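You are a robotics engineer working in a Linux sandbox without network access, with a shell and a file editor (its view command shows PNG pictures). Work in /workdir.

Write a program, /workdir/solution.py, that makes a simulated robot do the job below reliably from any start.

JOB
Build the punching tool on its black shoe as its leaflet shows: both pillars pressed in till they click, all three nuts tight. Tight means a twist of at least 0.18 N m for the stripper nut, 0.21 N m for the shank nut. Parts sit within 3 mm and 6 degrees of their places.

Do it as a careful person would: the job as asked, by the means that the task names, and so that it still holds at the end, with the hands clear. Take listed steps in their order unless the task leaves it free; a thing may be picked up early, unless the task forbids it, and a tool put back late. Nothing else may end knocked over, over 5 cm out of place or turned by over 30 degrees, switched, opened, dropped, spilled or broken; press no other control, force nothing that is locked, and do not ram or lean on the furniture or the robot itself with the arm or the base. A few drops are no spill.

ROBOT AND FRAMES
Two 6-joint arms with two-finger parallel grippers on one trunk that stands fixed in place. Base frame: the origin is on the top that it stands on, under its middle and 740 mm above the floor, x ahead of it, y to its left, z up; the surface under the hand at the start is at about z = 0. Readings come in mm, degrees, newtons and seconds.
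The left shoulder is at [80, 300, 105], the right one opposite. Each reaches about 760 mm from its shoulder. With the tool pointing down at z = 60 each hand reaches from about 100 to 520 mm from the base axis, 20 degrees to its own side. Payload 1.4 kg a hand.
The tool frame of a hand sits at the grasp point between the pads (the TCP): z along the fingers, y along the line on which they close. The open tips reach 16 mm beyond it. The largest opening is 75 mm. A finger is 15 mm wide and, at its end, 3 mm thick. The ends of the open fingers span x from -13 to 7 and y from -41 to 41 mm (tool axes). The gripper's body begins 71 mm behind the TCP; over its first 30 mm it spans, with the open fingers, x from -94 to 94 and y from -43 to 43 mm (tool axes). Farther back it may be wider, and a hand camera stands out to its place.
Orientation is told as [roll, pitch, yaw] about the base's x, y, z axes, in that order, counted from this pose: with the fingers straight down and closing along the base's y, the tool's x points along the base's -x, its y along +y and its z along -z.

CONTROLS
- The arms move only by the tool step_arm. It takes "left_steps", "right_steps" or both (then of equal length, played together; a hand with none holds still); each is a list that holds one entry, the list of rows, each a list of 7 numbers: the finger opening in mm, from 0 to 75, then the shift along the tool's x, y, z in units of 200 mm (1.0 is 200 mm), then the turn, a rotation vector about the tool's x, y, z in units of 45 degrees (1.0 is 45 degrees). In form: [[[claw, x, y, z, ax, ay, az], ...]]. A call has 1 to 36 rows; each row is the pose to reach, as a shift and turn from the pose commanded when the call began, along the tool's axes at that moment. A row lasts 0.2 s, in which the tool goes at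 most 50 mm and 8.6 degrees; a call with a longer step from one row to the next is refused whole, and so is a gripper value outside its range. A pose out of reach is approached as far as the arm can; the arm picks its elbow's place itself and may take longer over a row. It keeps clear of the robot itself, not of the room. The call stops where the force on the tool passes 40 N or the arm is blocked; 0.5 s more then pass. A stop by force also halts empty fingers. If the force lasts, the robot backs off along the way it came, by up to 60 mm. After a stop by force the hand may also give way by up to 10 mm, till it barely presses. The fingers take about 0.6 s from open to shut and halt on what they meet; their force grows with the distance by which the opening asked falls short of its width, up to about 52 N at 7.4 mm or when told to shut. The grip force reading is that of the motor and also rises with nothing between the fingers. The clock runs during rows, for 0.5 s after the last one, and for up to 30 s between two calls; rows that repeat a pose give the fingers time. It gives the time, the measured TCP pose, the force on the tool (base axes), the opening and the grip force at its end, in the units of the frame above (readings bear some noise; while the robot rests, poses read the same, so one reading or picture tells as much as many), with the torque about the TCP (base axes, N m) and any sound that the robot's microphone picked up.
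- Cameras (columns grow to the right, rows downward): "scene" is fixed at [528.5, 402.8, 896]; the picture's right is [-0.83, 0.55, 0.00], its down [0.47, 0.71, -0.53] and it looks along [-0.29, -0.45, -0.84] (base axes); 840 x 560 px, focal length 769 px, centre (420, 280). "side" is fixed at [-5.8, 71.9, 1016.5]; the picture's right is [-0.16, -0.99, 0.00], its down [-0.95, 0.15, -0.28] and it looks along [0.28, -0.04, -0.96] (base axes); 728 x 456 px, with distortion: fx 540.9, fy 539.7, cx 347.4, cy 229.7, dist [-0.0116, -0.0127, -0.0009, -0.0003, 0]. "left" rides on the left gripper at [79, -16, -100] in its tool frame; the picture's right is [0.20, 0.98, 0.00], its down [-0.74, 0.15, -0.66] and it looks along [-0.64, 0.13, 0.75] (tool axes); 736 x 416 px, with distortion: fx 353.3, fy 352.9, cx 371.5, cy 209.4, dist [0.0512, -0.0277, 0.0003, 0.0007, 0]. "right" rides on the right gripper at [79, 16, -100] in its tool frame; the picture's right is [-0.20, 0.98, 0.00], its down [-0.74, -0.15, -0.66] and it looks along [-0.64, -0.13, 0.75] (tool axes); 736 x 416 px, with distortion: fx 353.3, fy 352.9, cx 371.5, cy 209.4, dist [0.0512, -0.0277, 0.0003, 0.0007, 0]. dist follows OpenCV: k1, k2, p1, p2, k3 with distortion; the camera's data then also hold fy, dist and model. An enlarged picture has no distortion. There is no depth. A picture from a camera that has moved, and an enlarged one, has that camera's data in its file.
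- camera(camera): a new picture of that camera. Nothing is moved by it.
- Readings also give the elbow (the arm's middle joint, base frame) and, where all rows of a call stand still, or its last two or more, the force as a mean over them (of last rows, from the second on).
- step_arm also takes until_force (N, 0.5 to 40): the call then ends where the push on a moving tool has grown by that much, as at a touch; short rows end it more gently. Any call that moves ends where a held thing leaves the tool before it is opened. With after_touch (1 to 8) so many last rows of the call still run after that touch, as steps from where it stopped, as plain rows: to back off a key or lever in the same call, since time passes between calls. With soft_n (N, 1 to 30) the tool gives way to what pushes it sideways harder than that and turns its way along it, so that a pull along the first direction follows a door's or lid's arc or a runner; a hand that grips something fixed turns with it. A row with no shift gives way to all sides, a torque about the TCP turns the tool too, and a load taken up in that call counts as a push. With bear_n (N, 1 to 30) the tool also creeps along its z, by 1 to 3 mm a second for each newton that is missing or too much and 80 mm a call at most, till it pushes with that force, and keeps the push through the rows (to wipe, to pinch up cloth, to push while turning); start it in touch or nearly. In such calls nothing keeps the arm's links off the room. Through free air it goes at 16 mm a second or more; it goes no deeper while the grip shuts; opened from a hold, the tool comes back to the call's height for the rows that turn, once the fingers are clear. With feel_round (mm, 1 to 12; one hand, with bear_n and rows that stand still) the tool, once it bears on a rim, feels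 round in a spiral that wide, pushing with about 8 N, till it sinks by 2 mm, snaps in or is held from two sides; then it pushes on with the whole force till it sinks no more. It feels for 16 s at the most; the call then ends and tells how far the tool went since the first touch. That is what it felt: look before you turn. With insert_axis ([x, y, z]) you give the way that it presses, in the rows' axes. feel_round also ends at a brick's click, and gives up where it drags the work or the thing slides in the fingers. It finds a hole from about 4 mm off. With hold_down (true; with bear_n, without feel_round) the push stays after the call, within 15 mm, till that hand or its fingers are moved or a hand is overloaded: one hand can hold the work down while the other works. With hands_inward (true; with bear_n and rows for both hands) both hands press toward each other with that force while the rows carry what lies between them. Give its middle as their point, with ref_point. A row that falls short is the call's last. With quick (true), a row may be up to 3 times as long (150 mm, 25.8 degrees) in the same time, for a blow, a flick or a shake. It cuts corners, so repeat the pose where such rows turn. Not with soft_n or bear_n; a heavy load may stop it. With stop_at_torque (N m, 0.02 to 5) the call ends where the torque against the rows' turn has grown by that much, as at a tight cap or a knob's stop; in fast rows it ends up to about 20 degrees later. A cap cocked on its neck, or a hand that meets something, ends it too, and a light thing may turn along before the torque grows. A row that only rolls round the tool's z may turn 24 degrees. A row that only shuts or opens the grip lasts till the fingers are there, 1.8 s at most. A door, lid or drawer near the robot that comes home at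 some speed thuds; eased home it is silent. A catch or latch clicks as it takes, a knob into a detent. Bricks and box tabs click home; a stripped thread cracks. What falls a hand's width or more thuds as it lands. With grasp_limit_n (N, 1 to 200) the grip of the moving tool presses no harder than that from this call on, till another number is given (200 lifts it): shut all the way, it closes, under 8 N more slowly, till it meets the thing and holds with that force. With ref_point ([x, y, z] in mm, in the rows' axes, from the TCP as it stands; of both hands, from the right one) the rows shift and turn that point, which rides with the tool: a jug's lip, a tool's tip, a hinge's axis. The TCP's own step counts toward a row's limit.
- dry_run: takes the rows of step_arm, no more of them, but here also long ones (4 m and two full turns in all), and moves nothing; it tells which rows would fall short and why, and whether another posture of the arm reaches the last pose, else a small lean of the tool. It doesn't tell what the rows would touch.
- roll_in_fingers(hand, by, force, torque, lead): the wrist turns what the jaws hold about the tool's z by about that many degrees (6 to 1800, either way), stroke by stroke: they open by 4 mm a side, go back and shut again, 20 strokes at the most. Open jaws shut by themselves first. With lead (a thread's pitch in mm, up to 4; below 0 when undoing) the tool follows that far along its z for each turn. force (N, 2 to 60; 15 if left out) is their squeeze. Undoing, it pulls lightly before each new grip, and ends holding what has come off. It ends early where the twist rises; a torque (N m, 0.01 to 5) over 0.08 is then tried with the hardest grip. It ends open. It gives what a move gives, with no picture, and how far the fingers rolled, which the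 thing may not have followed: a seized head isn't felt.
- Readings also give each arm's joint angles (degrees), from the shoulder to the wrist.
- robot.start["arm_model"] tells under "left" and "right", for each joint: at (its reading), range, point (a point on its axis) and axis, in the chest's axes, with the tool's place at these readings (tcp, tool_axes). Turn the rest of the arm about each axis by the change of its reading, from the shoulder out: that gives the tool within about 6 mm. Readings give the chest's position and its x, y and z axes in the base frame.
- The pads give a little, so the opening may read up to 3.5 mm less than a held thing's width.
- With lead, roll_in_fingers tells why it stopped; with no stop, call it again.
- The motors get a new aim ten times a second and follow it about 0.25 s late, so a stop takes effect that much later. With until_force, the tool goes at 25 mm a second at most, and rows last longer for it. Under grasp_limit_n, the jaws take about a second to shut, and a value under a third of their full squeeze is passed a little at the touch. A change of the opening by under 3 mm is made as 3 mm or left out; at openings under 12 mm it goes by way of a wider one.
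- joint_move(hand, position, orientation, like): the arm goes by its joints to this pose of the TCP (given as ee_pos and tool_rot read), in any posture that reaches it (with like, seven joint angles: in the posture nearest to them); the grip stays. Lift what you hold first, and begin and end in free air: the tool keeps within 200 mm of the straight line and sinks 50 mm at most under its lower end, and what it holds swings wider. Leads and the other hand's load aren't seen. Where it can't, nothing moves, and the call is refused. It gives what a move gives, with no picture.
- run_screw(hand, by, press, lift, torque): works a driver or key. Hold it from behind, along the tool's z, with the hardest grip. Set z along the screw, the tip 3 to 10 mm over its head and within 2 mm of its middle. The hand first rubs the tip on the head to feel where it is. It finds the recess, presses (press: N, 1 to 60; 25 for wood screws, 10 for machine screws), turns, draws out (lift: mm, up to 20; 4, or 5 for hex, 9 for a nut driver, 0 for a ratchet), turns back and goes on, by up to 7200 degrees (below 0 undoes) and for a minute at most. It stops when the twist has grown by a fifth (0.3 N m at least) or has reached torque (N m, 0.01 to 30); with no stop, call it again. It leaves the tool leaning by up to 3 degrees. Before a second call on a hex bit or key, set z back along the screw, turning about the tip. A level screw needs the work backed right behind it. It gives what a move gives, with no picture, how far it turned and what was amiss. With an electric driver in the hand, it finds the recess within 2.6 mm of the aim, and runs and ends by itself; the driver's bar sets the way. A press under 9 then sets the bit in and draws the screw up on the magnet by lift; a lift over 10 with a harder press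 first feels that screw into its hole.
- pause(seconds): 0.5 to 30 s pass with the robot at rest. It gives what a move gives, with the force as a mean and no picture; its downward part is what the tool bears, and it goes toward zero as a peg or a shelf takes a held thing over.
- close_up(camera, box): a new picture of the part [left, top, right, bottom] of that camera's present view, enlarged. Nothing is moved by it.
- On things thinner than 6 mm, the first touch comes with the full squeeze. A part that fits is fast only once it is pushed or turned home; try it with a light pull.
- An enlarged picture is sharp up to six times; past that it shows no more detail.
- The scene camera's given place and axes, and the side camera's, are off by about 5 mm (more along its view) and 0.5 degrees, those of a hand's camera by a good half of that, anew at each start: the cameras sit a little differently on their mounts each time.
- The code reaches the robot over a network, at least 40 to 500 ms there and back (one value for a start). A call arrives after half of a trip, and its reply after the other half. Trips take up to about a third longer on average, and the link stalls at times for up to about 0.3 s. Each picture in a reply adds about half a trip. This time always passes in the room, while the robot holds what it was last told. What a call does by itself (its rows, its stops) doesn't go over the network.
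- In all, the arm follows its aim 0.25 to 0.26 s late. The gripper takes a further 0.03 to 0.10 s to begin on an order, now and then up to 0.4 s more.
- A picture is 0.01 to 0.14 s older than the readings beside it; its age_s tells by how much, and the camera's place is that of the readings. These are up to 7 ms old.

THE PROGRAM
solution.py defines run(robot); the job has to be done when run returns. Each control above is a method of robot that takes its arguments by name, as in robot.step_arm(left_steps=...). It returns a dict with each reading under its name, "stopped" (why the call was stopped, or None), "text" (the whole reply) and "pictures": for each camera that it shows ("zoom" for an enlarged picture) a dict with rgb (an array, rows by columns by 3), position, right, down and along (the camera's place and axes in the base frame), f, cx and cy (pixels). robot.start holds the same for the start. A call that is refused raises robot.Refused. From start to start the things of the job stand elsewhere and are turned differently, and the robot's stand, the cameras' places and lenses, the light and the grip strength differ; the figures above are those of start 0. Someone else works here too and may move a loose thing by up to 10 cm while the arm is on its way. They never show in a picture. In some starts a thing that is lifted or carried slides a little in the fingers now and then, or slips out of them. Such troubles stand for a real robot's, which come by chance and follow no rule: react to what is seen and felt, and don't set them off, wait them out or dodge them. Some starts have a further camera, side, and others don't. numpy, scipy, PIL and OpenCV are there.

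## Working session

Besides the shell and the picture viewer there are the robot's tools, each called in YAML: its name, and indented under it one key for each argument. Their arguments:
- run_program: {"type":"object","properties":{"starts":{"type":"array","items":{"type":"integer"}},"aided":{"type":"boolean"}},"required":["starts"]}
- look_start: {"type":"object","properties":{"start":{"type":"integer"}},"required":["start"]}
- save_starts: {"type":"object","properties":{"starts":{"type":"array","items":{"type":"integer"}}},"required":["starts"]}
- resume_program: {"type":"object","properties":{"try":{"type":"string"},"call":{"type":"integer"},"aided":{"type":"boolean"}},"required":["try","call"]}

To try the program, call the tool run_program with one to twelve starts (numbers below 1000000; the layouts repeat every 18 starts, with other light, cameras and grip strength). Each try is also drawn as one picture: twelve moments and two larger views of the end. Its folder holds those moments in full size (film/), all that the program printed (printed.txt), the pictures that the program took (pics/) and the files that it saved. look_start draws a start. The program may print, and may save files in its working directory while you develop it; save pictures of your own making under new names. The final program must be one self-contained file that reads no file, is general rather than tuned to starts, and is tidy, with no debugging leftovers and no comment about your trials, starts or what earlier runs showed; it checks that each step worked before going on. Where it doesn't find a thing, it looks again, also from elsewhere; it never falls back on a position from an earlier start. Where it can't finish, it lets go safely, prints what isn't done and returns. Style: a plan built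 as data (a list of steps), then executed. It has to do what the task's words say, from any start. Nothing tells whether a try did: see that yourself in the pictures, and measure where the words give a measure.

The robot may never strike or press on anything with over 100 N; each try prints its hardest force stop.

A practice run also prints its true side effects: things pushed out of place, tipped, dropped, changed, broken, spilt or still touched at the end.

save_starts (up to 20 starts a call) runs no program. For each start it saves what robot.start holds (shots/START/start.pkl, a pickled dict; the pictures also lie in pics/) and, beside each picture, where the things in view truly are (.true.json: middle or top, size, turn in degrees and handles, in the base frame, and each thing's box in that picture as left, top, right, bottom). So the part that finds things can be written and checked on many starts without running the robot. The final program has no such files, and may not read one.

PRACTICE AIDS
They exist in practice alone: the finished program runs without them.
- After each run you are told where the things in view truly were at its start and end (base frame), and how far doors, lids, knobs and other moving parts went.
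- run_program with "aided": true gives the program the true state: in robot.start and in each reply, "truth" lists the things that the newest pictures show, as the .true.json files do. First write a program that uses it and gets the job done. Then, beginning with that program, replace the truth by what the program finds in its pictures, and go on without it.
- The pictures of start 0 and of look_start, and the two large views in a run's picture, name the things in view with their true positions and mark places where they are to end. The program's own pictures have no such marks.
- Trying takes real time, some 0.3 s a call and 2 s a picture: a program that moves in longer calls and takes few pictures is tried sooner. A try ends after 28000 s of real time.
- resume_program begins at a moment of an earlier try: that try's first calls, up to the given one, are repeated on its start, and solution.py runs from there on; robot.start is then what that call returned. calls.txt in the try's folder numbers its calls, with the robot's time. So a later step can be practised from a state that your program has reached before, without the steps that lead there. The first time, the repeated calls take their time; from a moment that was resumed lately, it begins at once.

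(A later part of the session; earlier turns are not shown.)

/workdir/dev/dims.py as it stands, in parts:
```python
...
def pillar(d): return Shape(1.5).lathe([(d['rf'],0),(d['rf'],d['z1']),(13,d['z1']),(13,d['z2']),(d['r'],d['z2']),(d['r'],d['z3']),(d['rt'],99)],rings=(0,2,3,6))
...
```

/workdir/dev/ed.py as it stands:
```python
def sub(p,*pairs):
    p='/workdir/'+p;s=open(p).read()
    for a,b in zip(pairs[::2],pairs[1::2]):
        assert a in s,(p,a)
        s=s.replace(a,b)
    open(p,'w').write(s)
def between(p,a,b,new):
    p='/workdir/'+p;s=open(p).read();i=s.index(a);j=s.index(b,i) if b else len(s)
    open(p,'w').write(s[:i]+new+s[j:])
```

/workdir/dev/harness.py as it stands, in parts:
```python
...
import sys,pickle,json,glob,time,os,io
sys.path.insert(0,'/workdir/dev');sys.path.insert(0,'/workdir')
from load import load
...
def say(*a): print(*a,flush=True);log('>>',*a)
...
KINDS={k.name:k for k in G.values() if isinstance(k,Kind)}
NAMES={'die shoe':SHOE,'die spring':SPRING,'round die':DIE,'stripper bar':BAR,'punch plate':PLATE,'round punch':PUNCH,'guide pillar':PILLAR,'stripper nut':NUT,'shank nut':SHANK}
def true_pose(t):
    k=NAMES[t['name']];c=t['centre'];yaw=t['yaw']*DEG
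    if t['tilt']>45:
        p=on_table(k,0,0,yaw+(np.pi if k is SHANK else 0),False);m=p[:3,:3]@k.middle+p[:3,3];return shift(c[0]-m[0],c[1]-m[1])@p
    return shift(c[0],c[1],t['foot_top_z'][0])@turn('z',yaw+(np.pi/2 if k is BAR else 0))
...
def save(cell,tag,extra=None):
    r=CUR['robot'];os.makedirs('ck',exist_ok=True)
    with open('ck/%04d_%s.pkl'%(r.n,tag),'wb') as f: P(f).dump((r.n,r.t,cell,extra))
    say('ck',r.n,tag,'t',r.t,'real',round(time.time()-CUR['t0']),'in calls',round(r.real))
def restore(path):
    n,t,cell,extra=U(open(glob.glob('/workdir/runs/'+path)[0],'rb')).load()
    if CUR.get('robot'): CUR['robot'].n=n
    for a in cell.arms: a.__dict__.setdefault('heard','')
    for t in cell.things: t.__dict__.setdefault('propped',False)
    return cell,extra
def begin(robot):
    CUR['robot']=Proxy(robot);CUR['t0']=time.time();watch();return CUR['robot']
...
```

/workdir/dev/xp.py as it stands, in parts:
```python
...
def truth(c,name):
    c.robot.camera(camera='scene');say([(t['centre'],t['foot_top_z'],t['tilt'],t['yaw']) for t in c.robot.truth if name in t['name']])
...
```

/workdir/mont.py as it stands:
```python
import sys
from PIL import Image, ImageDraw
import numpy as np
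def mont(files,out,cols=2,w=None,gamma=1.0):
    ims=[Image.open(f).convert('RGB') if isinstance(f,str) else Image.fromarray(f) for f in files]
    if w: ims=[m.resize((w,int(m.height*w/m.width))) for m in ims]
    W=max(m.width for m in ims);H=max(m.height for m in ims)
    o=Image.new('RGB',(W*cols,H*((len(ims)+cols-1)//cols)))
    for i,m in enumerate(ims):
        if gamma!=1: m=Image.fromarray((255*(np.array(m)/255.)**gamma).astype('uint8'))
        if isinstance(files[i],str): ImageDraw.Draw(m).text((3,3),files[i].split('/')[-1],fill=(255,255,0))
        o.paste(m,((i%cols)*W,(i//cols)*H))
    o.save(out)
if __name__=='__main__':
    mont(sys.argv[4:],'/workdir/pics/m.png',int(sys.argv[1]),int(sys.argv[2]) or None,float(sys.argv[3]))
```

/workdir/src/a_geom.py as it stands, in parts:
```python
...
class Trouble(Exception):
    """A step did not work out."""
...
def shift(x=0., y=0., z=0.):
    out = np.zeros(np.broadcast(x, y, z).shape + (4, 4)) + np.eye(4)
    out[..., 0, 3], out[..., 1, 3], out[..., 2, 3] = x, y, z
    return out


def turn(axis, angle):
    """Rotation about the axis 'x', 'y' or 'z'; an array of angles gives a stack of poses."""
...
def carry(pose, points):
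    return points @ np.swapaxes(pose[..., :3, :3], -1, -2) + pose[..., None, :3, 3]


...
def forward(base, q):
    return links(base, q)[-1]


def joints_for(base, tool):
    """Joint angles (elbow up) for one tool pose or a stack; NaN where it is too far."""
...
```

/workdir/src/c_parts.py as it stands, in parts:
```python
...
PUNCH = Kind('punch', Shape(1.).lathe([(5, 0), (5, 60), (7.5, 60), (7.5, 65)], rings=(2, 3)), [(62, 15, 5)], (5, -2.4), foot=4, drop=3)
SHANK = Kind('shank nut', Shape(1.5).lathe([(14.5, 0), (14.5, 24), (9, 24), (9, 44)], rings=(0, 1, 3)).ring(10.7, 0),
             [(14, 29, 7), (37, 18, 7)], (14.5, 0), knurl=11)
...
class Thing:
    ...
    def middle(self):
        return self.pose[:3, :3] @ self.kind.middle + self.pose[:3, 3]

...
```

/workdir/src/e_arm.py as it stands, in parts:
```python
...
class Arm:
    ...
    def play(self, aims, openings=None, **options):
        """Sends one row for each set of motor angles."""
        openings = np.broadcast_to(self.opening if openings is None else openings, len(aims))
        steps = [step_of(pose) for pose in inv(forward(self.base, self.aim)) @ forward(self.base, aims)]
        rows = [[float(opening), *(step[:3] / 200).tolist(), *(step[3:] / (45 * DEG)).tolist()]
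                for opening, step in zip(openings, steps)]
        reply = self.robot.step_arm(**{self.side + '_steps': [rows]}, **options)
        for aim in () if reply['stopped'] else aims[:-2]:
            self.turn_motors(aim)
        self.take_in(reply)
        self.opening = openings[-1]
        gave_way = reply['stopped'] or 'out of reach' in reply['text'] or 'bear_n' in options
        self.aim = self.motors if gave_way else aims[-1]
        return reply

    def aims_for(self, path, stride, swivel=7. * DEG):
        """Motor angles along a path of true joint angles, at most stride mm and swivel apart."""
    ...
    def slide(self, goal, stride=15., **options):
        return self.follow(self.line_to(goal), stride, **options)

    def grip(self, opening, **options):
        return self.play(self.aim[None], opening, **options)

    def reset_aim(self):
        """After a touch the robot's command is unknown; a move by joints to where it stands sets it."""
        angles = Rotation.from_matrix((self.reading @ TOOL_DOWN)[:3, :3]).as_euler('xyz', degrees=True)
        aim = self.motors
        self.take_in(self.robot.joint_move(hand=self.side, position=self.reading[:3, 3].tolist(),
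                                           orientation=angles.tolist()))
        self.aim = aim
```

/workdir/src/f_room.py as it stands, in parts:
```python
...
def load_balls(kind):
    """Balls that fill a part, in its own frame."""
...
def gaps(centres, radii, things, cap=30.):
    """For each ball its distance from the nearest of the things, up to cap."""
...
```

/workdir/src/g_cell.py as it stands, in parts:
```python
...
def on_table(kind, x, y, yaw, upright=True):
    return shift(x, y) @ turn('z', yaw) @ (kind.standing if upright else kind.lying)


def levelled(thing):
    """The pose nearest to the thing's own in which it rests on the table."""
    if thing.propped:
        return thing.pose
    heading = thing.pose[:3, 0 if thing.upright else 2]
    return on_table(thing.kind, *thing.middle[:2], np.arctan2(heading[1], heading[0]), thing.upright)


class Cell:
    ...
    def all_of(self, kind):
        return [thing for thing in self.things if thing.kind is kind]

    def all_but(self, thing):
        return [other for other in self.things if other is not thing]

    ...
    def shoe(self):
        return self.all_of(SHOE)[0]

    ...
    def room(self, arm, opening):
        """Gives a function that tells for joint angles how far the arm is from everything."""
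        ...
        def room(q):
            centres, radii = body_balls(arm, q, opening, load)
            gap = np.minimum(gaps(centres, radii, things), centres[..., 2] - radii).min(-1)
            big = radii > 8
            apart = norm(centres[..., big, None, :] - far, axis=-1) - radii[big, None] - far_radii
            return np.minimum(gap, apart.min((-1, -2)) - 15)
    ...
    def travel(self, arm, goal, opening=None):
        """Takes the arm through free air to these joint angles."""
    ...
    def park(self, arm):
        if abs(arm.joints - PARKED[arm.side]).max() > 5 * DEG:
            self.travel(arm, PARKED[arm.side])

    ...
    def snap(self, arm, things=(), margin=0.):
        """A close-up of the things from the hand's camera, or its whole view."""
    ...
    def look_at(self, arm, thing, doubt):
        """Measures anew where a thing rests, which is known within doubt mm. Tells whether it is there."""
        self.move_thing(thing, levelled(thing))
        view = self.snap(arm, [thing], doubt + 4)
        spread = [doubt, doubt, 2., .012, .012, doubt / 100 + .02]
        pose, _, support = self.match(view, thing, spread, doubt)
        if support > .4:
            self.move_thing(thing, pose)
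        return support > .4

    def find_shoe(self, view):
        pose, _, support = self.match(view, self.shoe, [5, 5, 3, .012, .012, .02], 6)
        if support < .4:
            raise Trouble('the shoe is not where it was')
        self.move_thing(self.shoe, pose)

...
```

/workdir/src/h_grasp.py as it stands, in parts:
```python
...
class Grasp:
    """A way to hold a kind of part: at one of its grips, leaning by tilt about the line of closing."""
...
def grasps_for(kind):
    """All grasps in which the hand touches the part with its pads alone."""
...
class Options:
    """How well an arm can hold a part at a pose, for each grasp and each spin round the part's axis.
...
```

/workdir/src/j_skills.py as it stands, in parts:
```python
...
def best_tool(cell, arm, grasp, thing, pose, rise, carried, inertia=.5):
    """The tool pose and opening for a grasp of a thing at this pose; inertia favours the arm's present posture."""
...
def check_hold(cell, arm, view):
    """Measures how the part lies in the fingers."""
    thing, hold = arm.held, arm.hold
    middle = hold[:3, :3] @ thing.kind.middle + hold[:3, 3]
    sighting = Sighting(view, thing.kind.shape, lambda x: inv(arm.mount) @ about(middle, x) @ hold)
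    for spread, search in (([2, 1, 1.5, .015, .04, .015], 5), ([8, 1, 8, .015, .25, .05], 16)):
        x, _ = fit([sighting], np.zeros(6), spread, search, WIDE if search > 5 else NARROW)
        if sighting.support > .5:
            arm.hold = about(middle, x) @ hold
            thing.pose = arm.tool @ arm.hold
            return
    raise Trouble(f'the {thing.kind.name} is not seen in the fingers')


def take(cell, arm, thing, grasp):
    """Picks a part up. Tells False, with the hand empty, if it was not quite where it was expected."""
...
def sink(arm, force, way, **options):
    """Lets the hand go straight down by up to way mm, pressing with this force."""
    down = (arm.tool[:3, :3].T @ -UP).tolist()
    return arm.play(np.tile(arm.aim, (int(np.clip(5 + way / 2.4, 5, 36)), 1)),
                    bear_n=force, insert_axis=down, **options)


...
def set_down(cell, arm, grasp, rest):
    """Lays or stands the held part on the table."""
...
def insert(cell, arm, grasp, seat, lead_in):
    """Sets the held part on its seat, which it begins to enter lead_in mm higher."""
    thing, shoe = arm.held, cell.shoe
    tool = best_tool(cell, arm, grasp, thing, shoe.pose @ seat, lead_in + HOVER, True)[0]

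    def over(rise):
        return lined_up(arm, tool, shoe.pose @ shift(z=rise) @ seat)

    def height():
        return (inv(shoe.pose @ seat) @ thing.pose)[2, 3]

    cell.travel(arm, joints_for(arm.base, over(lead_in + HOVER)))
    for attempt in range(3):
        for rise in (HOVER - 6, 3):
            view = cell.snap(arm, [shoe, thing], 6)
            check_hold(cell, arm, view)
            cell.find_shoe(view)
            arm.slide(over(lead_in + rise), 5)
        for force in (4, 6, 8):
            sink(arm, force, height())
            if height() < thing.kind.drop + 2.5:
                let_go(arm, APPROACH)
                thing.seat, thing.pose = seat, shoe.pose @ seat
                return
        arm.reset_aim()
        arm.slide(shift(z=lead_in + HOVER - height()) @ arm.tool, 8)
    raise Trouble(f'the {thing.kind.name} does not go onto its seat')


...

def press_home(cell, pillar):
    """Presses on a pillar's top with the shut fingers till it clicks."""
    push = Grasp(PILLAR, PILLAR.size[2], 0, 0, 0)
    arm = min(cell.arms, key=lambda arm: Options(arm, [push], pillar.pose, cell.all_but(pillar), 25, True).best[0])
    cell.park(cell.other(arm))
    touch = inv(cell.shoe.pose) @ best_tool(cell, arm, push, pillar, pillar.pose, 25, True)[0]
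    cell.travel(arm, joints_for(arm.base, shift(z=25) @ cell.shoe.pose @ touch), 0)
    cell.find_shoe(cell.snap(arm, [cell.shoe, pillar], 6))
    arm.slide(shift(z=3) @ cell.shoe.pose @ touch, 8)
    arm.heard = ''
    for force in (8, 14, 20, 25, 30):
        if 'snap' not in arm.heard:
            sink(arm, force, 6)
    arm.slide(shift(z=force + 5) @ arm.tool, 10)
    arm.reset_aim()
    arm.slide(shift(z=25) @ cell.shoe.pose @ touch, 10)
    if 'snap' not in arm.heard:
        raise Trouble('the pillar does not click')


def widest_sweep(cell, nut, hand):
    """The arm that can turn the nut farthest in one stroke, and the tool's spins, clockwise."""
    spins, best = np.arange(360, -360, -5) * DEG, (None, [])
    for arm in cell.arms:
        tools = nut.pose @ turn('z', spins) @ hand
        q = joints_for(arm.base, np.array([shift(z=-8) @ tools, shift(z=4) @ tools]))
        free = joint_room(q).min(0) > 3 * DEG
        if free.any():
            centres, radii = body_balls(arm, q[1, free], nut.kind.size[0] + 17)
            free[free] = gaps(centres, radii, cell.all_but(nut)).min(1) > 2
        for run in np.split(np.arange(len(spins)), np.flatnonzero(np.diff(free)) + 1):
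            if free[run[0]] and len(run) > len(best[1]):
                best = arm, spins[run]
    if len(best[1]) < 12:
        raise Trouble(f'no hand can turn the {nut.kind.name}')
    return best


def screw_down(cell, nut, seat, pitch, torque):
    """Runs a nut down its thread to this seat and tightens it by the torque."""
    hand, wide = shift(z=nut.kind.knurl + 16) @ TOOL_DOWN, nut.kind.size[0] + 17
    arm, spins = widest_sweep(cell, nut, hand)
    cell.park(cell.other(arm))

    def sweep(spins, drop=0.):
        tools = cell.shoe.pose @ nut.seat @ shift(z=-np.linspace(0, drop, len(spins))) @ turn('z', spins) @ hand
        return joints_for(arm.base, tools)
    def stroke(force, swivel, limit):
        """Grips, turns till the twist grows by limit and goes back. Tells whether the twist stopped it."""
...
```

```bash
cd /workdir && cat > src/i_route.py <<'E'


# ---------------------------------------------------------------- planning a part's way

RELAY_COST, EASY = 3., 8.


class Station:
    """A pose on a part's way, with what it costs each arm to hold the part there in each grasp."""

    def __init__(self, cell, thing, pose, rise=APPROACH, carried=False, seat=None):
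        self.pose, self.seat = pose, seat
        grasps, others = grasps_for(thing.kind), cell.all_but(thing)
        self.costs = np.array([Options(arm, grasps, pose, others, rise, carried).best for arm in cell.arms])


class Leg:
    """The best way to carry a part from one station to another in one grasp."""

    def __init__(self, cell, thing, start, end):
        total = start.costs + end.costs
        arm, grasp = np.unravel_index(np.argmin(total), total.shape)
        self.thing, self.end, self.cost = thing, end, total[arm, grasp]
        self.arm, self.grasp = cell.arms[arm], grasps_for(thing.kind)[grasp]


def free_rests(cell, thing):
    """Poses for a part on the table, in each of three zones and for each heading where it has most room."""
    kind, balls, rests = thing.kind, load_balls(thing.kind), []
    stances = [(yaw, False) for yaw in range(0, 360, 45) if kind.lying is not None and not thing.pose[2, 2] > .9]
    stances += [(yaw, True) for yaw in ([0] if kind.round else range(0, 180, 45)) if kind.size[2] < 50]
    for (yaw, upright), zone in itertools.product(stances, (-300, -110, 80)):
        x, y = np.mgrid[150:441:20, zone - 90:zone + 91:20].reshape(2, -1)
        poses = on_table(kind, x, y, yaw * DEG, upright)
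        gap = gaps(carry(poses, balls[:, :3]), balls[:, 3], cell.all_but(thing), 60.).min(1)
        best = np.argmax(gap - .08 * np.hypot(x - 300, y - zone))
        if gap[best] > 20:
            rests.append(poses[best])
    return rests


def first_leg(cell, things, seats, lead_in):
    """How to begin the cheapest way of one of the parts to one of the seats, with up to two rests."""
    starts = [Station(cell, thing, levelled(thing)) for thing in things]
    ends = [Station(cell, things[0], cell.shoe.pose @ seat, lead_in + HOVER, True, seat) for seat in seats]
    ways = [[Leg(cell, thing, start, end)] for thing, start in zip(things, starts) for end in ends]

    def cost(way):
        return sum(leg.cost + RELAY_COST for leg in way) - RELAY_COST

    for thing, start in zip(things, starts):
        if min(map(cost, ways)) > EASY and np.isfinite(start.costs).any():
            rests = [Station(cell, thing, pose) for pose in free_rests(cell, thing)]
            firsts = [Leg(cell, thing, start, rest) for rest in rests]
            lasts = [min((Leg(cell, thing, rest, end) for end in ends), key=lambda leg: leg.cost) for rest in rests]
            for (first, one), (other, last) in itertools.product(zip(firsts, rests), zip(rests, lasts)):
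                ways.append([first, last] if one is other else [first, Leg(cell, thing, one, other), last])
    best = min(ways, key=cost)
    if not np.isfinite(cost(best)):
        raise Trouble(f'there is no way to bring the {things[0].kind.name} to its seat')
    return best[0]
E
cd dev && python - <<'E'
from ed import *
between('src/j_skills.py',"def press_home","def widest_sweep",'''def press_home(cell, pillar):
    """Presses on a pillar's top with the shut fingers till it clicks."""
    pushes = [Grasp(PILLAR, PILLAR.size[2], 0, 0, tilt * DEG) for tilt in (0, -12, 12)]
    for push in pushes:
        push.hand = push.hand @ shift(x=4 * np.sign(push.tilt))
    arm, push = min(itertools.product(cell.arms, pushes), key=lambda pair: 12 * abs(pair[1].tilt) + Options(
        pair[0], pair[1:], pillar.pose, cell.all_but(pillar), HOVER, True).best[0])
    cell.park(cell.other(arm))
    touch = inv(cell.shoe.pose) @ best_tool(cell, arm, push, pillar, pillar.pose, HOVER, True)[0]
    cell.travel(arm, joints_for(arm.base, shift(z=HOVER) @ cell.shoe.pose @ touch), 0)
    cell.find_shoe(cell.snap(arm, [cell.shoe, pillar], 6))
    arm.slide(shift(z=3) @ cell.shoe.pose @ touch, 6)
    arm.heard = ''
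    for force in (8, 14, 20, 25, 30, 30):
        sink(arm, force, 6)
        if 'snap' in arm.heard:
            break
    arm.play(joints_for(arm.base, shift(z=np.linspace(4, force, 4)) @ forward(arm.base, arm.aim)))
    arm.reset_aim()
    arm.slide(shift(z=HOVER) @ cell.shoe.pose @ touch, 10)
    if 'snap' not in arm.heard:
        raise Trouble('the pillar does not click')


''')
between('src/j_skills.py',"def screw_down",None,'''class Screwing:
    """A hand that turns a nut about the nut's own axis, stroke by stroke."""

    def __init__(self, cell, nut, seat, pitch):
        self.cell, self.nut, self.seat, self.pitch = cell, nut, seat, pitch
        self.hand, self.wide = shift(z=nut.kind.knurl + 16) @ TOOL_DOWN, nut.kind.size[0] + 17
        self.arm, self.spins = widest_sweep(cell, nut, self.hand, self.wide)

    def tools(self, spins, drop=0.):
        return (self.cell.shoe.pose @ self.nut.seat @ shift(z=-np.linspace(0, drop, len(spins)))
                @ turn('z', spins) @ self.hand)

    def go_in(self):
        cell, arm = self.cell, self.arm
        cell.park(cell.other(arm))
        cell.travel(arm, joints_for(arm.base, shift(z=HOVER) @ self.tools(self.spins)[0]), self.wide)
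        cell.find_shoe(cell.snap(arm, [cell.shoe, self.nut], 6))
        arm.slide(self.tools(self.spins)[0], 8)

    def shut(self, force):
        self.arm.grip(0, grasp_limit_n=force)
        if abs(self.arm.width + 1 - self.nut.kind.size[0]) > 3.5:
            raise Trouble(f'the fingers missed the {self.nut.kind.name}')

    def go_back(self):
        arm = self.arm
        arm.grip(self.wide)
        path = joints_for(arm.base, self.tools(self.spins))
        arm.play(arm.aims_for(path[np.argmin(abs(path - arm.joints).max(1))::-1], 20, 22 * DEG), quick=True)

    def run(self):
        """One quick stroke with a light grip. Tells whether the nut held against it."""
        arm, nut = self.arm, self.nut
        self.shut(25)
        drop = min(self.pitch * np.ptp(self.spins) / (2 * np.pi), nut.seat[2, 3] - self.seat[2, 3])
        aims = arm.aims_for(joints_for(arm.base, self.tools(self.spins, drop)), 40, 16 * DEG)
        held = 'torque' in (arm.play(aims, stop_at_torque=.15, quick=True)['stopped'] or '')
        nut.seat = shift(z=-drop * (not held)) @ nut.seat
        self.go_back()
        return held

    def wring(self, torque):
        """Turns in small steps with the full grip. Tells whether the twist passed the torque by a margin."""
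        arm, twists = self.arm, [0.]
        self.shut(200)
        for tool in self.tools(self.spins[0] - np.arange(1, 20) * 3 * DEG):
            aim = arm.aims_for([joints_for(arm.base, tool)], 40)[-1]
            twists.append(arm.play([aim, aim])[arm.side + '_ft_torque'][2])
            if min(twists[-2:]) > torque + .14:
                break
        self.go_back()
        return np.minimum(twists[1:], twists[:-1]).max() > torque + .09


def screw_down(cell, nut, seat, pitch, torque):
    """Runs a nut down its thread to this seat and tightens it by the torque."""
    hand = Screwing(cell, nut, seat, pitch)
    hand.go_in()
    turns = (nut.seat[2, 3] - seat[2, 3]) / pitch + 3
    tight = any(hand.run() and hand.wring(torque) for _ in range(int(turns * 2 * np.pi / np.ptp(hand.spins)) + 1))
    hand.arm.slide(shift(z=HOVER + 5) @ hand.arm.tool, 10)
    if not tight:
        raise Trouble(f'the {nut.kind.name} does not get tight')
    nut.seat, nut.pose = seat, cell.shoe.pose @ seat
''')
sub('src/j_skills.py',"def widest_sweep(cell, nut, hand):","def widest_sweep(cell, nut, hand, opening):","nut.kind.size[0] + 17)\n            free","opening)\n            free",
"shift(z=-8) @ tools, shift(z=4) @ tools]))","shift(z=-8) @ tools, shift(z=4) @ tools]))",
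"""                best = arm, spins[run]
""","""                best = arm, spins[run]
""")
sub('src/e_arm.py',"inv(forward(self.base, self.aim)) @ forward(self.base, aims)]","inv(forward(self.base, self.aim)) @ forward(self.base, aims)]")
E
cat > /workdir/solution.py <<'E'
import sys;sys.path.insert(0,'/workdir/dev')
from xp import *
def run(robot):
    robot=begin(robot);c,rec=restore('016_start0/ck/0260*.pkl')
    t=[t for t in c.all_of(PILLAR) if t.middle[1]>0][0]
    press_home(c,t);truth(c,'pillar');t.seat=shift(-55,0,5);save(c,'click')
    def put(kind,seats,lead):
        for _ in range(5):
            t0=time.time();free=[s for s in seats if not any(t.seat is not None and norm(t.seat[:2,3]-s[:2,3])<5 for t in c.all_of(kind))]
            leg=first_leg(c,[t for t in c.all_of(kind) if t.seat is None],free,lead);t=leg.thing
            say('leg',kind.name,round(leg.cost,1),leg.arm.side,round(leg.grasp.tilt/DEG),leg.end.seat is not None,leg.end.pose[:3,3],round(time.time()-t0,1))
            if take(c,leg.arm,t,leg.grasp):
                if leg.end.seat is None: set_down(c,leg.arm,leg.grasp,leg.end.pose);truth(c,kind.name)
                else:
                    insert(c,leg.arm,leg.grasp,leg.end.seat,lead);truth(c,kind.name.replace('punch','round punch') if kind is PUNCH else kind.name);save(c,kind.name.split()[-1]);return t
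    for k in range(2): put(SPRING,[shift(x,0,23) for x in(-55,55)],81)
    put(PLATE,[shift(z=67)],37)
    put(PUNCH,[shift(z=33)],60)
    robot.camera(camera='scene');s=c.all_of(SHANK)[0];s.pose=true_pose([t for t in robot.truth if t['name']=='shank nut'][0])
    put(SHANK,[shift(z=89)],9)
E
```

```text
(no output)
```

resume_program:
  try: "016_start0"
  call: 260
  aided: true

```text
start 0: the program crashed; ended at 614 s after 47 calls; force stops 0; side effects: punch spring1 is still touched; picture: runs/018_start0/film.png
truly, at the start (base frame, mm): die shoe middle [330.0, -50.0, 28.0], turned -90.0 degrees; die spring middle [231.0, -39.0, 22.0], turned -11.0 degrees; die spring middle [476.0, -7.0, 22.0], turned -32.0 degrees; round die middle [217.0, 118.0, 11.0], turned -98.0 degrees; stripper bar middle [277.0, -242.0, 5.0], turned -111.0 degrees; punch plate middle [112.0, -110.0, 13.0], turned 135.0 degrees; round punch middle [400.0, 145.0, 37.0], turned -90.0 degrees; guide pillar middle [443.0, 104.0, 11.0], turned -83.0 degrees; stripper nut middle [479.0, -284.0, 7.0], turned -78.0 degrees; guide pillar middle [442.0, -199.0, 11.0], turned 160.0 degrees; stripper nut middle [394.0, -292.0, 7.0], turned 89.0 degrees; shank nut middle [241.0, -105.0, 15.0], turned -55.0 degrees; round stone middle [384.0, 322.0, 10.0], turned -90.0 degrees; hexagon stone middle [386.0, 378.0, 9.0], turned -76.0 degrees; hexagon stone middle [278.0, 320.0, 9.0], turned -50.0 degrees; necklace leaflet middle [609.0, 540.0, 133.0], turned -90.0 degrees
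truly, at the end (base frame, mm): die shoe middle [330.0, -50.0, 28.0], turned -90.0 degrees; die spring middle [330.0, 5.0, 133.0], turned -15.0 degrees; die spring middle [476.0, -7.0, 22.0], turned -32.0 degrees; round die middle [330.0, -50.0, 21.0], turned -104.0 degrees; stripper bar middle [330.0, -50.0, 39.0], turned -91.0 degrees; punch plate middle [112.0, -110.0, 13.0], turned 135.0 degrees; round punch middle [400.0, 145.0, 37.0], turned -90.0 degrees; guide pillar middle [330.0, 5.0, 55.0], turned 168.0 degrees; stripper nut middle [360.0, -50.0, 51.0], turned -55.0 degrees; guide pillar middle [330.0, -105.0, 55.0], turned -89.0 degrees; stripper nut middle [300.0, -50.0, 51.0], turned 73.0 degrees; shank nut middle [241.0, -105.0, 15.0], turned -55.0 degrees; square stone middle [280.0, 380.0, 9.0], turned -70.0 degrees; hexagon stone middle [278.0, 320.0, 9.0], turned -50.0 degrees; small round stone middle [332.0, 350.0, 9.0], turned -90.0 degrees; round stone middle [384.0, 322.0, 10.0], turned -90.0 degrees
[([330.0, 5.0, 55.0], [5.0, 104.0], 0, 168.0), ([330.0, -105.0, 55.0], [5.0, 104.0], 0, -89.0)]
ck 272 click t 534.7 real 36 in calls 36
leg spring 2.6 right 22 True [331.86   4.6   23.28] 0.7
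Traceback (most recent call last):
  File "solution.py", line 16, in run
    for k in range(2): put(SPRING,[shift(x,0,23) for x in(-55,55)],81)
                       ~~~^^^^^^^^^^^^^^^^^^^^^^^^^^^^^^^^^^^^^^^^^^^^
  File "solution.py", line 15, in put
    insert(c,leg.arm,leg.grasp,leg.end.seat,lead);truth(c,kind.name.replace('punch','round punch') if kind is PUNCH else kind.name);save(c,kind.name.split()[-1]);return t
    ~~~~~~^^^^^^^^^^^^^^^^^^^^^^^^^^^^^^^^^^^^^^^
  File "/workdir/src/j_skills.py", line 114, in insert
    raise Trouble(f'the {thing.kind.name} does not go onto its seat')
harness.Trouble: the spring does not go onto its seat
```

```bash
cd /workdir && sed -n '/ck 272/,$p' runs/018_start0/log.txt | sed 's/, .insert_axis.: \[[^]]*\]//' | cut -c1-200; cd runs/018_start0; python ../../mont.py 2 0 1 $(ls fits/*.jpg | sed -n '2,7p')
```

```text
>> ck 272 click t 534.7 real 36 in calls 36
>> leg spring 2.6 right 22 True [331.86   4.6   23.28] 0.7
273 step_arm left t 542.2 rows 28  [218.8, 355.3, 223.5] [0.4, -41.6, 17.8] F [1.2, -1.6, 1.5] T [0.05, 0.02, 0.02] w 0.0 37.8  
274 step_arm right t 548.8 rows 29  [215.5, -41.8, 82.1] [0.2, 20.8, 166.9] F [-0.2, -4.5, -1.4] T [0.0, 0.04, 0.0] w 44.9 0.1  
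275 close_up {'camera': 'right', 'box': [253, 70, 483, 200]}
   fit [1.47 0.63 2.06] [ 0.54  0.22 -0.  ] sd [0.14 0.16 0.93] sup [(0.84, 118)]
276 step_arm right t 551.2 rows 6  [228.9, -44.3, 36.6] [-0.3, 20.4, 166.4] F [0.0, 0.4, 1.8] T [-0.05, 0.0, -0.01] w 44.9 0.0  
277 step_arm right t 552.4 rows 1 {'grasp_limit_n': 200} [229.2, -44.5, 36.7] [-0.3, 20.4, 166.4] F [-1.0, -0.6, 0.1] T [0.05, 0.02, 0.0] w 24.4 51.6  
278 step_arm right t 553.7 rows 3  [229.3, -45.8, 71.2] [0.2, 20.4, 166.6] F [0.2, 0.5, -2.4] T [0.04, -0.03, 0.01] w 24.4 52.1  
279 close_up {'camera': 'right', 'box': [240, 114, 482, 251]}
   fit [ 0.71  0.69 -0.18] [ 0.75 -1.05  0.32] sd [0.37 0.19 0.54] sup [(0.86, 100)]
280 step_arm right t 556.2 rows 6  [328.2, -1.6, 150.3] [1.1, 21.8, 163.0] F [-3.2, -4.9, -2.7] T [0.06, 0.0, -0.1] w 24.4 51.9  
281 close_up {'camera': 'right', 'box': [230, 0, 668, 248]}
   fit [ 0.36 -0.09 -0.09] [0.48 0.46 0.21] sd [0.43 0.19 0.62] sup [(0.8, 100)]
   fit [0.71 0.45 0.43] [0.26 0.18 0.11] sd [0.05 0.06 0.22] sup [(0.95, 120), (0.0, 0), (0.62, 143), (0.99, 62), (0.77, 98), (0.89, 182), (0.73, 112)]
282 step_arm right t 557.7 rows 1  [328.8, -1.1, 145.2] [1.3, 21.1, 163.0] F [-0.5, 0.7, 1.0] T [-0.03, 0.03, 0.0] w 24.4 52.6  
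283 close_up {'camera': 'right', 'box': [231, 0, 670, 248]}
   fit [ 0.03 -0.06 -0.01] [0.21 0.06 0.09] sd [0.44 0.18 0.64] sup [(0.79, 100)]
   fit [-0.27 -0.1  -0.3 ] [ 0.04 -0.02  0.05] sd [0.05 0.06 0.22] sup [(0.97, 102), (0.0, 0), (0.63, 142), (0.99, 33), (0.71, 97), (0.91, 182), (0.73, 112)]
284 step_arm right t 559.3 rows 1  [326.7, -0.4, 138.7] [1.6, 21.1, 163.7] F [0.1, 2.4, 0.9] T [0.0, 0.02, -0.03] w 24.4 52.0  
285 step_arm right t 567.2 rows 36 {'bear_n': 4} [326.4, 1.1, 62.7] [1.0, 21.4, 163.5] F [1.7, 0.0, -0.6] T [-0.01, -0.01, 0.02] w 24.4 51.7  
286 step_arm right t 569.3 rows 7 {'bear_n': 6} [326.8, 0.8, 59.8] [0.8, 22.1, 163.4] F [0.0, 1.3, 7.3] T [0.0, 0.19, 0.03] w 24.4 51.2  
287 step_arm right t 571.3 rows 6 {'bear_n': 8} [326.9, 0.7, 59.6] [0.8, 22.4, 163.4] F [-0.3, 1.3, 7.5] T [0.12, 0.29, 0.08] w 24.4 52.1  
288 joint_move right t 572.2 rows 0  [327.3, 0.4, 60.6] [0.7, 22.4, 163.3] F [0.0, -0.3, -0.1] T [0.08, 0.16, 0.02] w 24.4 52.0  
289 step_arm right t 575.4 rows 12  [327.5, -1.2, 148.0] [1.1, 22.1, 163.4] F [0.4, 0.3, -1.5] T [0.04, -0.01, -0.01] w 24.4 51.9  
290 close_up {'camera': 'right', 'box': [231, 0, 669, 248]}
   fit [ 0.02  0.   -0.07] [ 0.06 -0.2   0.02] sd [0.43 0.18 0.62] sup [(0.8, 100)]
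   fit [-0.84  0.93  0.57] [0.03 0.01 0.09] sd [0.05 0.06 0.23] sup [(0.96, 114), (0.0, 1), (0.63, 141), (0.99, 29), (0.76, 98), (0.89, 184), (0.72, 112)]
291 step_arm right t 577.0 rows 1  [326.1, 0.4, 146.4] [1.6, 21.3, 163.4] F [1.1, 0.2, 0.0] T [-0.01, -0.03, 0.04] w 24.4 52.1  
292 close_up {'camera': 'right', 'box': [231, 0, 669, 248]}
   fit [-0.02  0.02  0.01] [-0.06 -0.01 -0.02] sd [0.43 0.18 0.62] sup [(0.81, 100)]
   fit [ 0.29 -0.64 -0.38] [-0.    0.01 -0.1 ] sd [0.05 0.06 0.21] sup [(0.97, 103), (0.0, 0), (0.64, 139), (0.99, 35), (0.73, 98), (0.91, 182), (0.7, 112)]
293 step_arm right t 578.7 rows 2  [328.2, -1.2, 139.1] [1.5, 21.3, 163.2] F [0.1, 1.3, 1.1] T [-0.03, 0.02, -0.01] w 24.4 51.6  
294 step_arm right t 586.6 rows 36 {'bear_n': 4} [327.1, 0.3, 62.8] [0.9, 21.6, 163.1] F [0.8, -0.1, -0.1] T [-0.02, 0.02, -0.02] w 24.4 52.1  
295 step_arm right t 588.8 rows 7 {'bear_n': 6} [327.1, 0.5, 59.6] [0.7, 22.1, 163.0] F [-0.4, 0.5, 7.3] T [0.0, 0.23, 0.06] w 24.4 51.9  
296 step_arm right t 590.8 rows 6 {'bear_n': 8} [327.7, 0.2, 59.5] [0.7, 22.5, 163.0] F [-1.9, 1.8, 11.0] T [0.19, 0.42, 0.06] w 24.4 52.1  
297 joint_move right t 591.7 rows 0  [326.9, 1.0, 60.5] [0.6, 22.6, 163.2] F [1.1, -1.5, -1.8] T [0.09, 0.13, 0.04] w 24.4 52.2  
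298 step_arm right t 594.9 rows 12  [327.9, -0.8, 147.7] [1.0, 22.3, 163.2] F [-1.3, -1.6, -2.3] T [0.04, -0.02, 0.03] w 24.4 51.8  
299 close_up {'camera': 'right', 'box': [232, 0, 670, 248]}
   fit [ 0.24  0.06 -0.3 ] [ 0.13 -0.27  0.06] sd [0.45 0.19 0.64] sup [(0.79, 101)]
   fit [-0.16  0.36  0.14] [ 0.   -0.02  0.1 ] sd [0.05 0.06 0.22] sup [(0.96, 112), (0.0, 0), (0.65, 142), (0.99, 29), (0.78, 98), (0.92, 182), (0.73, 112)]
300 step_arm right t 596.4 rows 1  [326.8, -0.8, 145.7] [1.5, 21.5, 163.1] F [-0.1, -1.7, -0.6] T [-0.02, -0.05, 0.01] w 24.4 52.5  
301 close_up {'camera': 'right', 'box': [230, 0, 669, 248]}
   fit [ 0.1   0.01 -0.16] [ 0.07 -0.06  0.03] sd [0.44 0.18 0.64] sup [(0.79, 101)]
   fit [ 0.14 -0.27  0.02] [-0.01  0.03 -0.08] sd [0.05 0.06 0.22] sup [(0.97, 104), (0.0, 0), (0.61, 144), (0.99, 35), (0.73, 98), (0.91, 182), (0.71, 112)]
302 step_arm right t 598.1 rows 2  [326.7, 0.1, 139.4] [1.7, 21.5, 163.4] F [-0.7, -1.3, -0.8] T [-0.01, 0.04, -0.02] w 24.4 52.0  
303 step_arm right t 606.1 rows 36 {'bear_n': 4} [327.0, 0.8, 61.9] [1.3, 22.1, 163.2] F [0.3, 0.1, 0.4] T [-0.03, -0.04, -0.01] w 24.4 51.6  
304 step_arm right t 608.2 rows 7 {'bear_n': 6} [327.2, 0.9, 59.7] [1.3, 22.4, 163.3] F [-1.5, 1.4, 8.9] T [0.21, 0.42, 0.08] w 24.4 51.9  
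305 step_arm right t 610.1 rows 6 {'bear_n': 8} [327.6, 0.4, 59.3] [0.9, 22.7, 163.0] F [-1.5, 0.2, 8.8] T [0.13, 0.32, 0.02] w 24.4 51.7  
306 joint_move right t 611.1 rows 0  [327.5, 0.4, 60.3] [0.8, 22.8, 163.0] F [0.7, 0.8, 0.7] T [0.09, 0.18, 0.0] w 24.4 51.6  
307 step_arm right t 614.3 rows 12  [328.7, -0.7, 147.5] [1.3, 22.4, 163.2] F [-0.7, -0.4, -1.5] T [0.03, 0.02, 0.02] w 24.4 51.5  
```

View /workdir/pics/m.png

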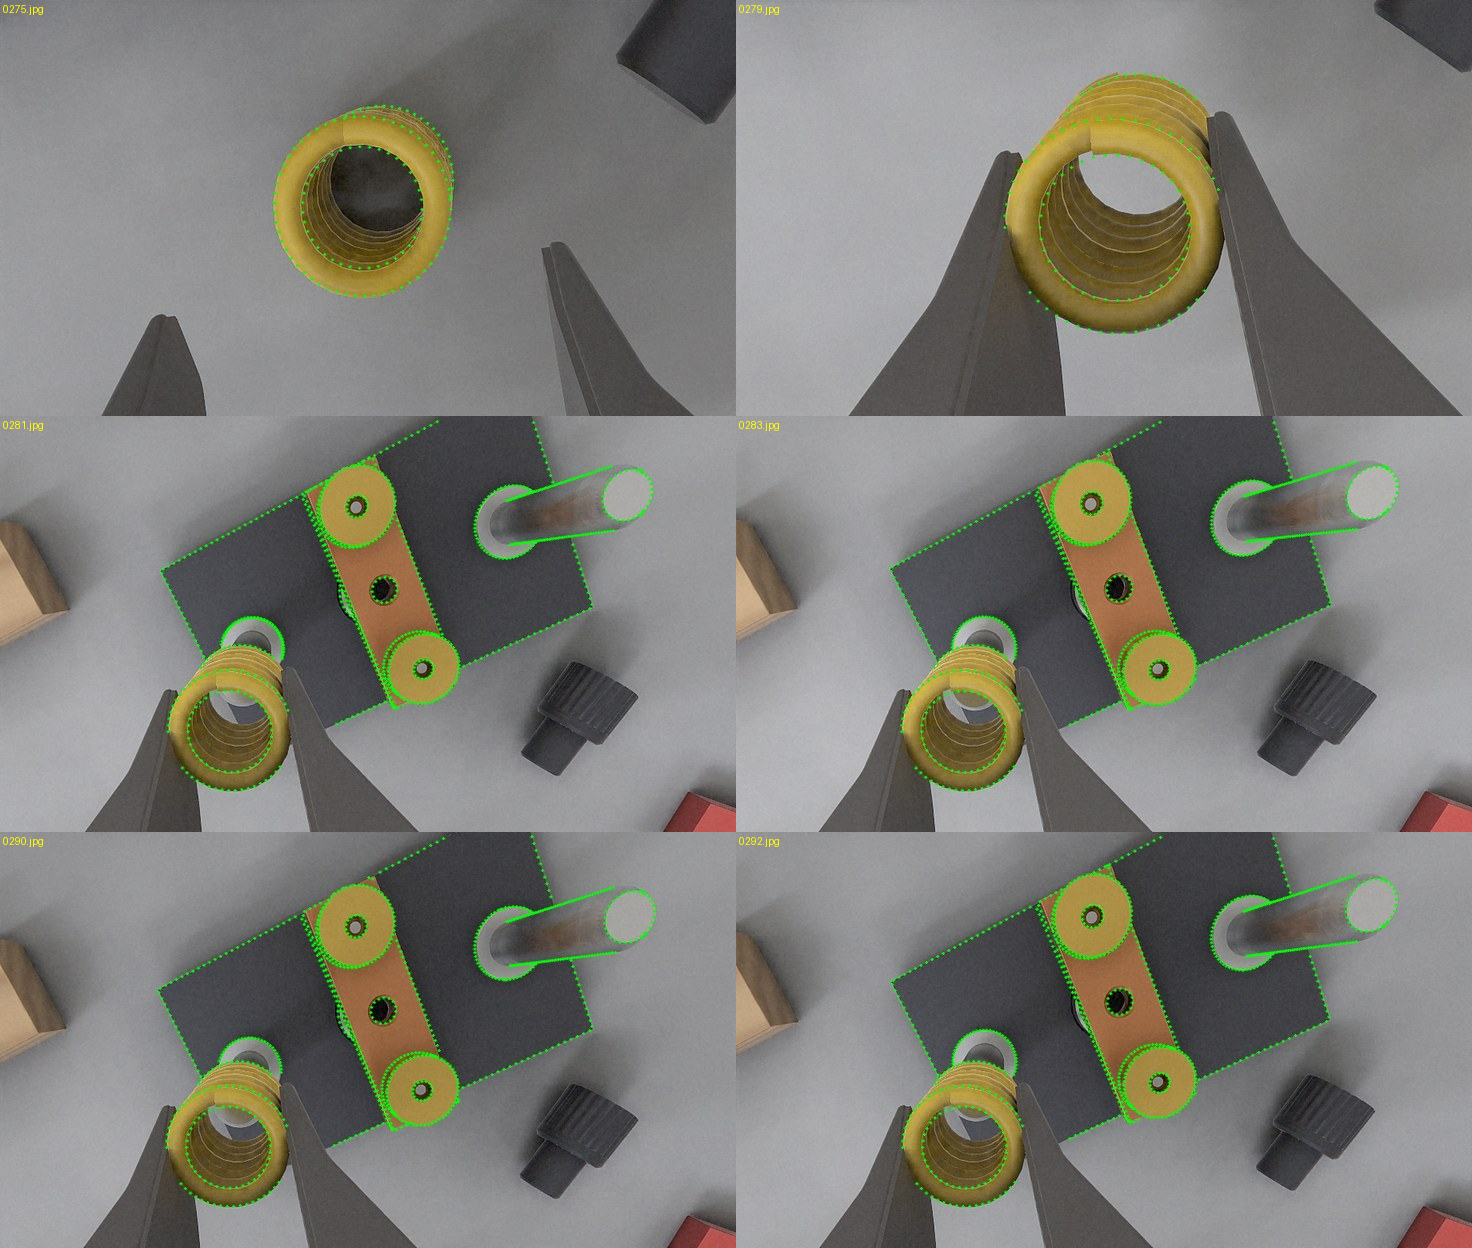

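```bash
cd /workdir/dev && python - <<'E'
from ed import *
sub('src/g_cell.py',"spread = [doubt, doubt, 2., .012","spread = [doubt, doubt, .6, .012")
sub('src/j_skills.py',"([2, 1, 1.5, .015, .04, .015], 5)","([2, 1, .7, .015, .04, .015], 5)","thing.kind.drop + 2.5:","thing.kind.drop + min(4, lead_in / 2):")
sub('solution.py',"""'016_start0/ck/0260*.pkl')
    t=[t for t in c.all_of(PILLAR) if t.middle[1]>0][0]
    press_home(c,t);truth(c,'pillar');t.seat=shift(-55,0,5);save(c,'click')
""","""'018_start0/ck/0272*.pkl')
""")
E
```

```text
(no output)
```

resume_program:
  try: "018_start0"
  call: 272
  aided: true

```text
start 0: the program crashed; ended at 665 s after 52 calls; force stops 0; side effects: punch spring2 is still touched; picture: runs/019_start0/film.png
truly, at the start (base frame, mm): die shoe middle [330.0, -50.0, 28.0], turned -90.0 degrees; die spring middle [231.0, -39.0, 22.0], turned -11.0 degrees; die spring middle [476.0, -7.0, 22.0], turned -32.0 degrees; round die middle [217.0, 118.0, 11.0], turned -98.0 degrees; stripper bar middle [277.0, -242.0, 5.0], turned -111.0 degrees; punch plate middle [112.0, -110.0, 13.0], turned 135.0 degrees; round punch middle [400.0, 145.0, 37.0], turned -90.0 degrees; guide pillar middle [443.0, 104.0, 11.0], turned -83.0 degrees; stripper nut middle [479.0, -284.0, 7.0], turned -78.0 degrees; guide pillar middle [442.0, -199.0, 11.0], turned 160.0 degrees; stripper nut middle [394.0, -292.0, 7.0], turned 89.0 degrees; shank nut middle [241.0, -105.0, 15.0], turned -55.0 degrees; round stone middle [384.0, 322.0, 10.0], turned -90.0 degrees; hexagon stone middle [386.0, 378.0, 9.0], turned -76.0 degrees; hexagon stone middle [278.0, 320.0, 9.0], turned -50.0 degrees; necklace leaflet middle [609.0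, 540.0, 133.0], turned -90.0 degrees
truly, at the end (base frame, mm): die shoe middle [330.0, -50.0, 28.0], turned -90.0 degrees; die spring middle [330.0, 5.0, 46.0], turned -14.0 degrees; die spring middle [329.0, -106.0, 138.0], turned -75.0 degrees; round die middle [330.0, -50.0, 21.0], turned -104.0 degrees; stripper bar middle [330.0, -50.0, 39.0], turned -91.0 degrees; punch plate middle [112.0, -110.0, 13.0], turned 135.0 degrees; round punch middle [400.0, 145.0, 37.0], turned -90.0 degrees; guide pillar middle [330.0, 5.0, 55.0], turned 168.0 degrees; stripper nut middle [360.0, -50.0, 51.0], turned -55.0 degrees; guide pillar middle [330.0, -105.0, 55.0], turned -89.0 degrees; stripper nut middle [300.0, -50.0, 51.0], turned 73.0 degrees; shank nut middle [241.0, -105.0, 15.0], turned -55.0 degrees; square stone middle [280.0, 380.0, 9.0], turned -70.0 degrees; hexagon stone middle [278.0, 320.0, 9.0], turned -50.0 degrees; small round stone middle [332.0, 350.0, 9.0], turned -90.0 degrees; round stone middle [384.0, 322.0, 10.0], turned -90.0 degrees
leg spring 2.6 right 22 True [331.86   4.6   23.28] 0.7
[([330.0, 4.0, 46.0], [24.0, 68.0], 0, -14.0), ([476.0, -7.0, 22.0], [0.0, 44.0], 0, -32.0)]
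ck 290 spring t 573.1 real 38 in calls 36
leg spring 3.1 right -22 True [ 332.39 -104.92   23.37] 0.3
Traceback (most recent call last):
  File "solution.py", line 14, in run
    for k in range(2): put(SPRING,[shift(x,0,23) for x in(-55,55)],81)
                       ~~~^^^^^^^^^^^^^^^^^^^^^^^^^^^^^^^^^^^^^^^^^^^^
  File "solution.py", line 13, in put
    insert(c,leg.arm,leg.grasp,leg.end.seat,lead);truth(c,kind.name.replace('punch','round punch') if kind is PUNCH else kind.name);save(c,kind.name.split()[-1]);return t
    ~~~~~~^^^^^^^^^^^^^^^^^^^^^^^^^^^^^^^^^^^^^^^
  File "/workdir/src/j_skills.py", line 114, in insert
    raise Trouble(f'the {thing.kind.name} does not go onto its seat')
harness.Trouble: the spring does not go onto its seat
```

```bash
cd /workdir && cat > dev/lg.sh <<'E'
#!/bin/bash
# usage: lg.sh run from to
awk -v a=$2 -v b=$3 '/^[0-9]+ /{n=$1} n>=a&&n<=b' /workdir/runs/$1/log.txt | sed -E "s/, .insert_axis.: \[[^]]*\]//; s/ step_arm//; s/\{'camera': //; s/ T \[[^]]*\]//; s/ sd \[[^]]*\]//; s/the commanded pose is now the measured one//" | cut -c1-${4:-190}
E
chmod +x dev/lg.sh; dev/lg.sh 019_start0 291 312; cd runs/019_start0; python ../../mont.py 2 0 1 $(ls fits/*.jpg | sed -n '5,8p')
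```

```text
291 right t 578.8 rows 21  [465.8, -22.1, 81.1] [3.1, -21.7, 54.9] F [7.1, 4.8, 2.1] w 45.2 0.1  
292 close_up 'right', 'box': [204, 7, 520, 186]}
   fit [1.95 0.25 0.1 ] [ 0.14 -0.    0.  ] sup [(0.62, 182)]
293 right t 581.2 rows 6  [472.0, -10.8, 34.0] [3.0, -22.1, 55.0] F [-5.8, -4.3, -0.6] w 45.2 0.0  
294 right t 582.3 rows 1 {'grasp_limit_n': 200} [471.7, -11.1, 32.5] [3.1, -21.9, 55.0] F [0.1, 1.3, 2.4] w 24.4 52.1  
295 right t 583.7 rows 3  [471.9, -13.9, 64.9] [3.2, -21.7, 54.7] F [4.6, 2.1, -1.6] w 24.4 51.5  
296 close_up 'right', 'box': [209, 81, 520, 257]}
   fit [-3.09  0.61 -0.18] [-0.1   2.51  0.05] sup [(0.63, 115)]
297 right t 586.9 rows 10  [322.5, -110.0, 149.3] [1.6, -22.8, 13.0] F [2.5, 2.1, 0.6] w 24.4 52.2  
298 close_up 'right', 'box': [240, 0, 710, 266]}
   fit [-0.05  0.06  0.09] [ 0.46  0.19 -0.21] sup [(0.58, 116)]
   fit [-0.44 -1.48 -0.04] [-0.48  0.38 -0.15] sup [(0.97, 57), (0.34, 106), (0.86, 7), (0.56, 86), (0.94, 83), (0.64, 114), (0.92, 110), (0.0, 0)]
299 right t 588.5 rows 1  [322.4, -110.4, 144.0] [2.4, -22.5, 12.5] F [-2.3, -1.5, -1.0] w 24.4 52.0  
300 close_up 'right', 'box': [232, 0, 703, 266]}
   fit [-0.07  0.02  0.13] [ 0.09  0.09 -0.04] sup [(0.62, 116)]
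   fit [-0.02  0.3  -0.13] [ 0.03 -0.04 -0.05] sup [(0.99, 58), (0.28, 99), (0.73, 6), (0.59, 90), (0.94, 79), (0.64, 114), (0.87, 109), (0.98, 15)]
301 right t 590.0 rows 1  [321.7, -109.7, 138.8] [2.1, -22.6, 12.7] F [0.1, 1.1, 0.8] w 24.4 52.1  
302 right t 597.9 rows 36 {'bear_n': 4} [324.3, -106.7, 105.7] [2.7, -24.3, 12.4] F [2.1, 1.2, 4.6] w 24.4 51.9  
303 right t 603.7 rows 25 {'bear_n': 6} [324.1, -106.3, 104.7] [2.9, -24.6, 12.3] F [1.1, 0.1, 7.1] w 24.4 52.0  
304 right t 609.4 rows 25 {'bear_n': 8} [324.6, -106.4, 93.3] [3.0, -25.3, 12.3] F [0.8, 0.2, 2.0] w 24.4 51.9  
305 joint_move right t 610.4 rows 0  [325.0, -106.5, 88.5] [2.6, -24.9, 12.5] F [1.7, 0.2, -3.8] w 24.4 52.0  
306 right t 612.9 rows 9  [324.7, -109.0, 148.1] [2.4, -24.4, 12.5] F [-1.5, -1.5, -2.5] w 24.4 52.0  
307 close_up 'right', 'box': [230, 0, 701, 267]}
   fit [ 0.18  0.29 -0.09] [ 0.51  1.65 -0.25] sup [(0.56, 112)]
   fit [-0.09  0.1  -0.2 ] [-0.07  0.06  0.06] sup [(0.99, 53), (0.26, 83), (0.0, 0), (0.53, 75), (0.93, 76), (0.65, 114), (0.91, 102), (0.0, 0)]
308 right t 614.4 rows 1  [323.5, -110.7, 143.2] [3.1, -24.2, 11.8] F [0.9, 0.3, 0.9] w 24.4 52.2  
309 close_up 'right', 'box': [231, 0, 702, 266]}
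   fit [-0.01  0.08  0.12] [ 0.3   0.58 -0.16] sup [(0.54, 112)]
   fit [ 0.05 -0.05  0.21] [ 0.05 -0.02 -0.06] sup [(0.99, 59), (0.3, 92), (0.0, 3), (0.59, 87), (0.94, 81), (0.59, 115), (0.94, 99), (0.97, 6)]
310 right t 616.1 rows 1  [321.3, -110.4, 137.6] [3.3, -25.1, 12.3] F [3.1, 1.2, 1.4] w 24.4 52.3  
311 right t 624.0 rows 36 {'bear_n': 4} [324.3, -107.0, 104.6] [4.0, -27.4, 12.1] F [1.2, -0.4, 5.4] w 24.4 51.6  
312 right t 629.8 rows 25 {'bear_n': 6} [324.4, -106.8, 103.5] [4.0, -27.4, 12.1] F [0.5, -1.2, 5.1] w 24.4 51.8  
```

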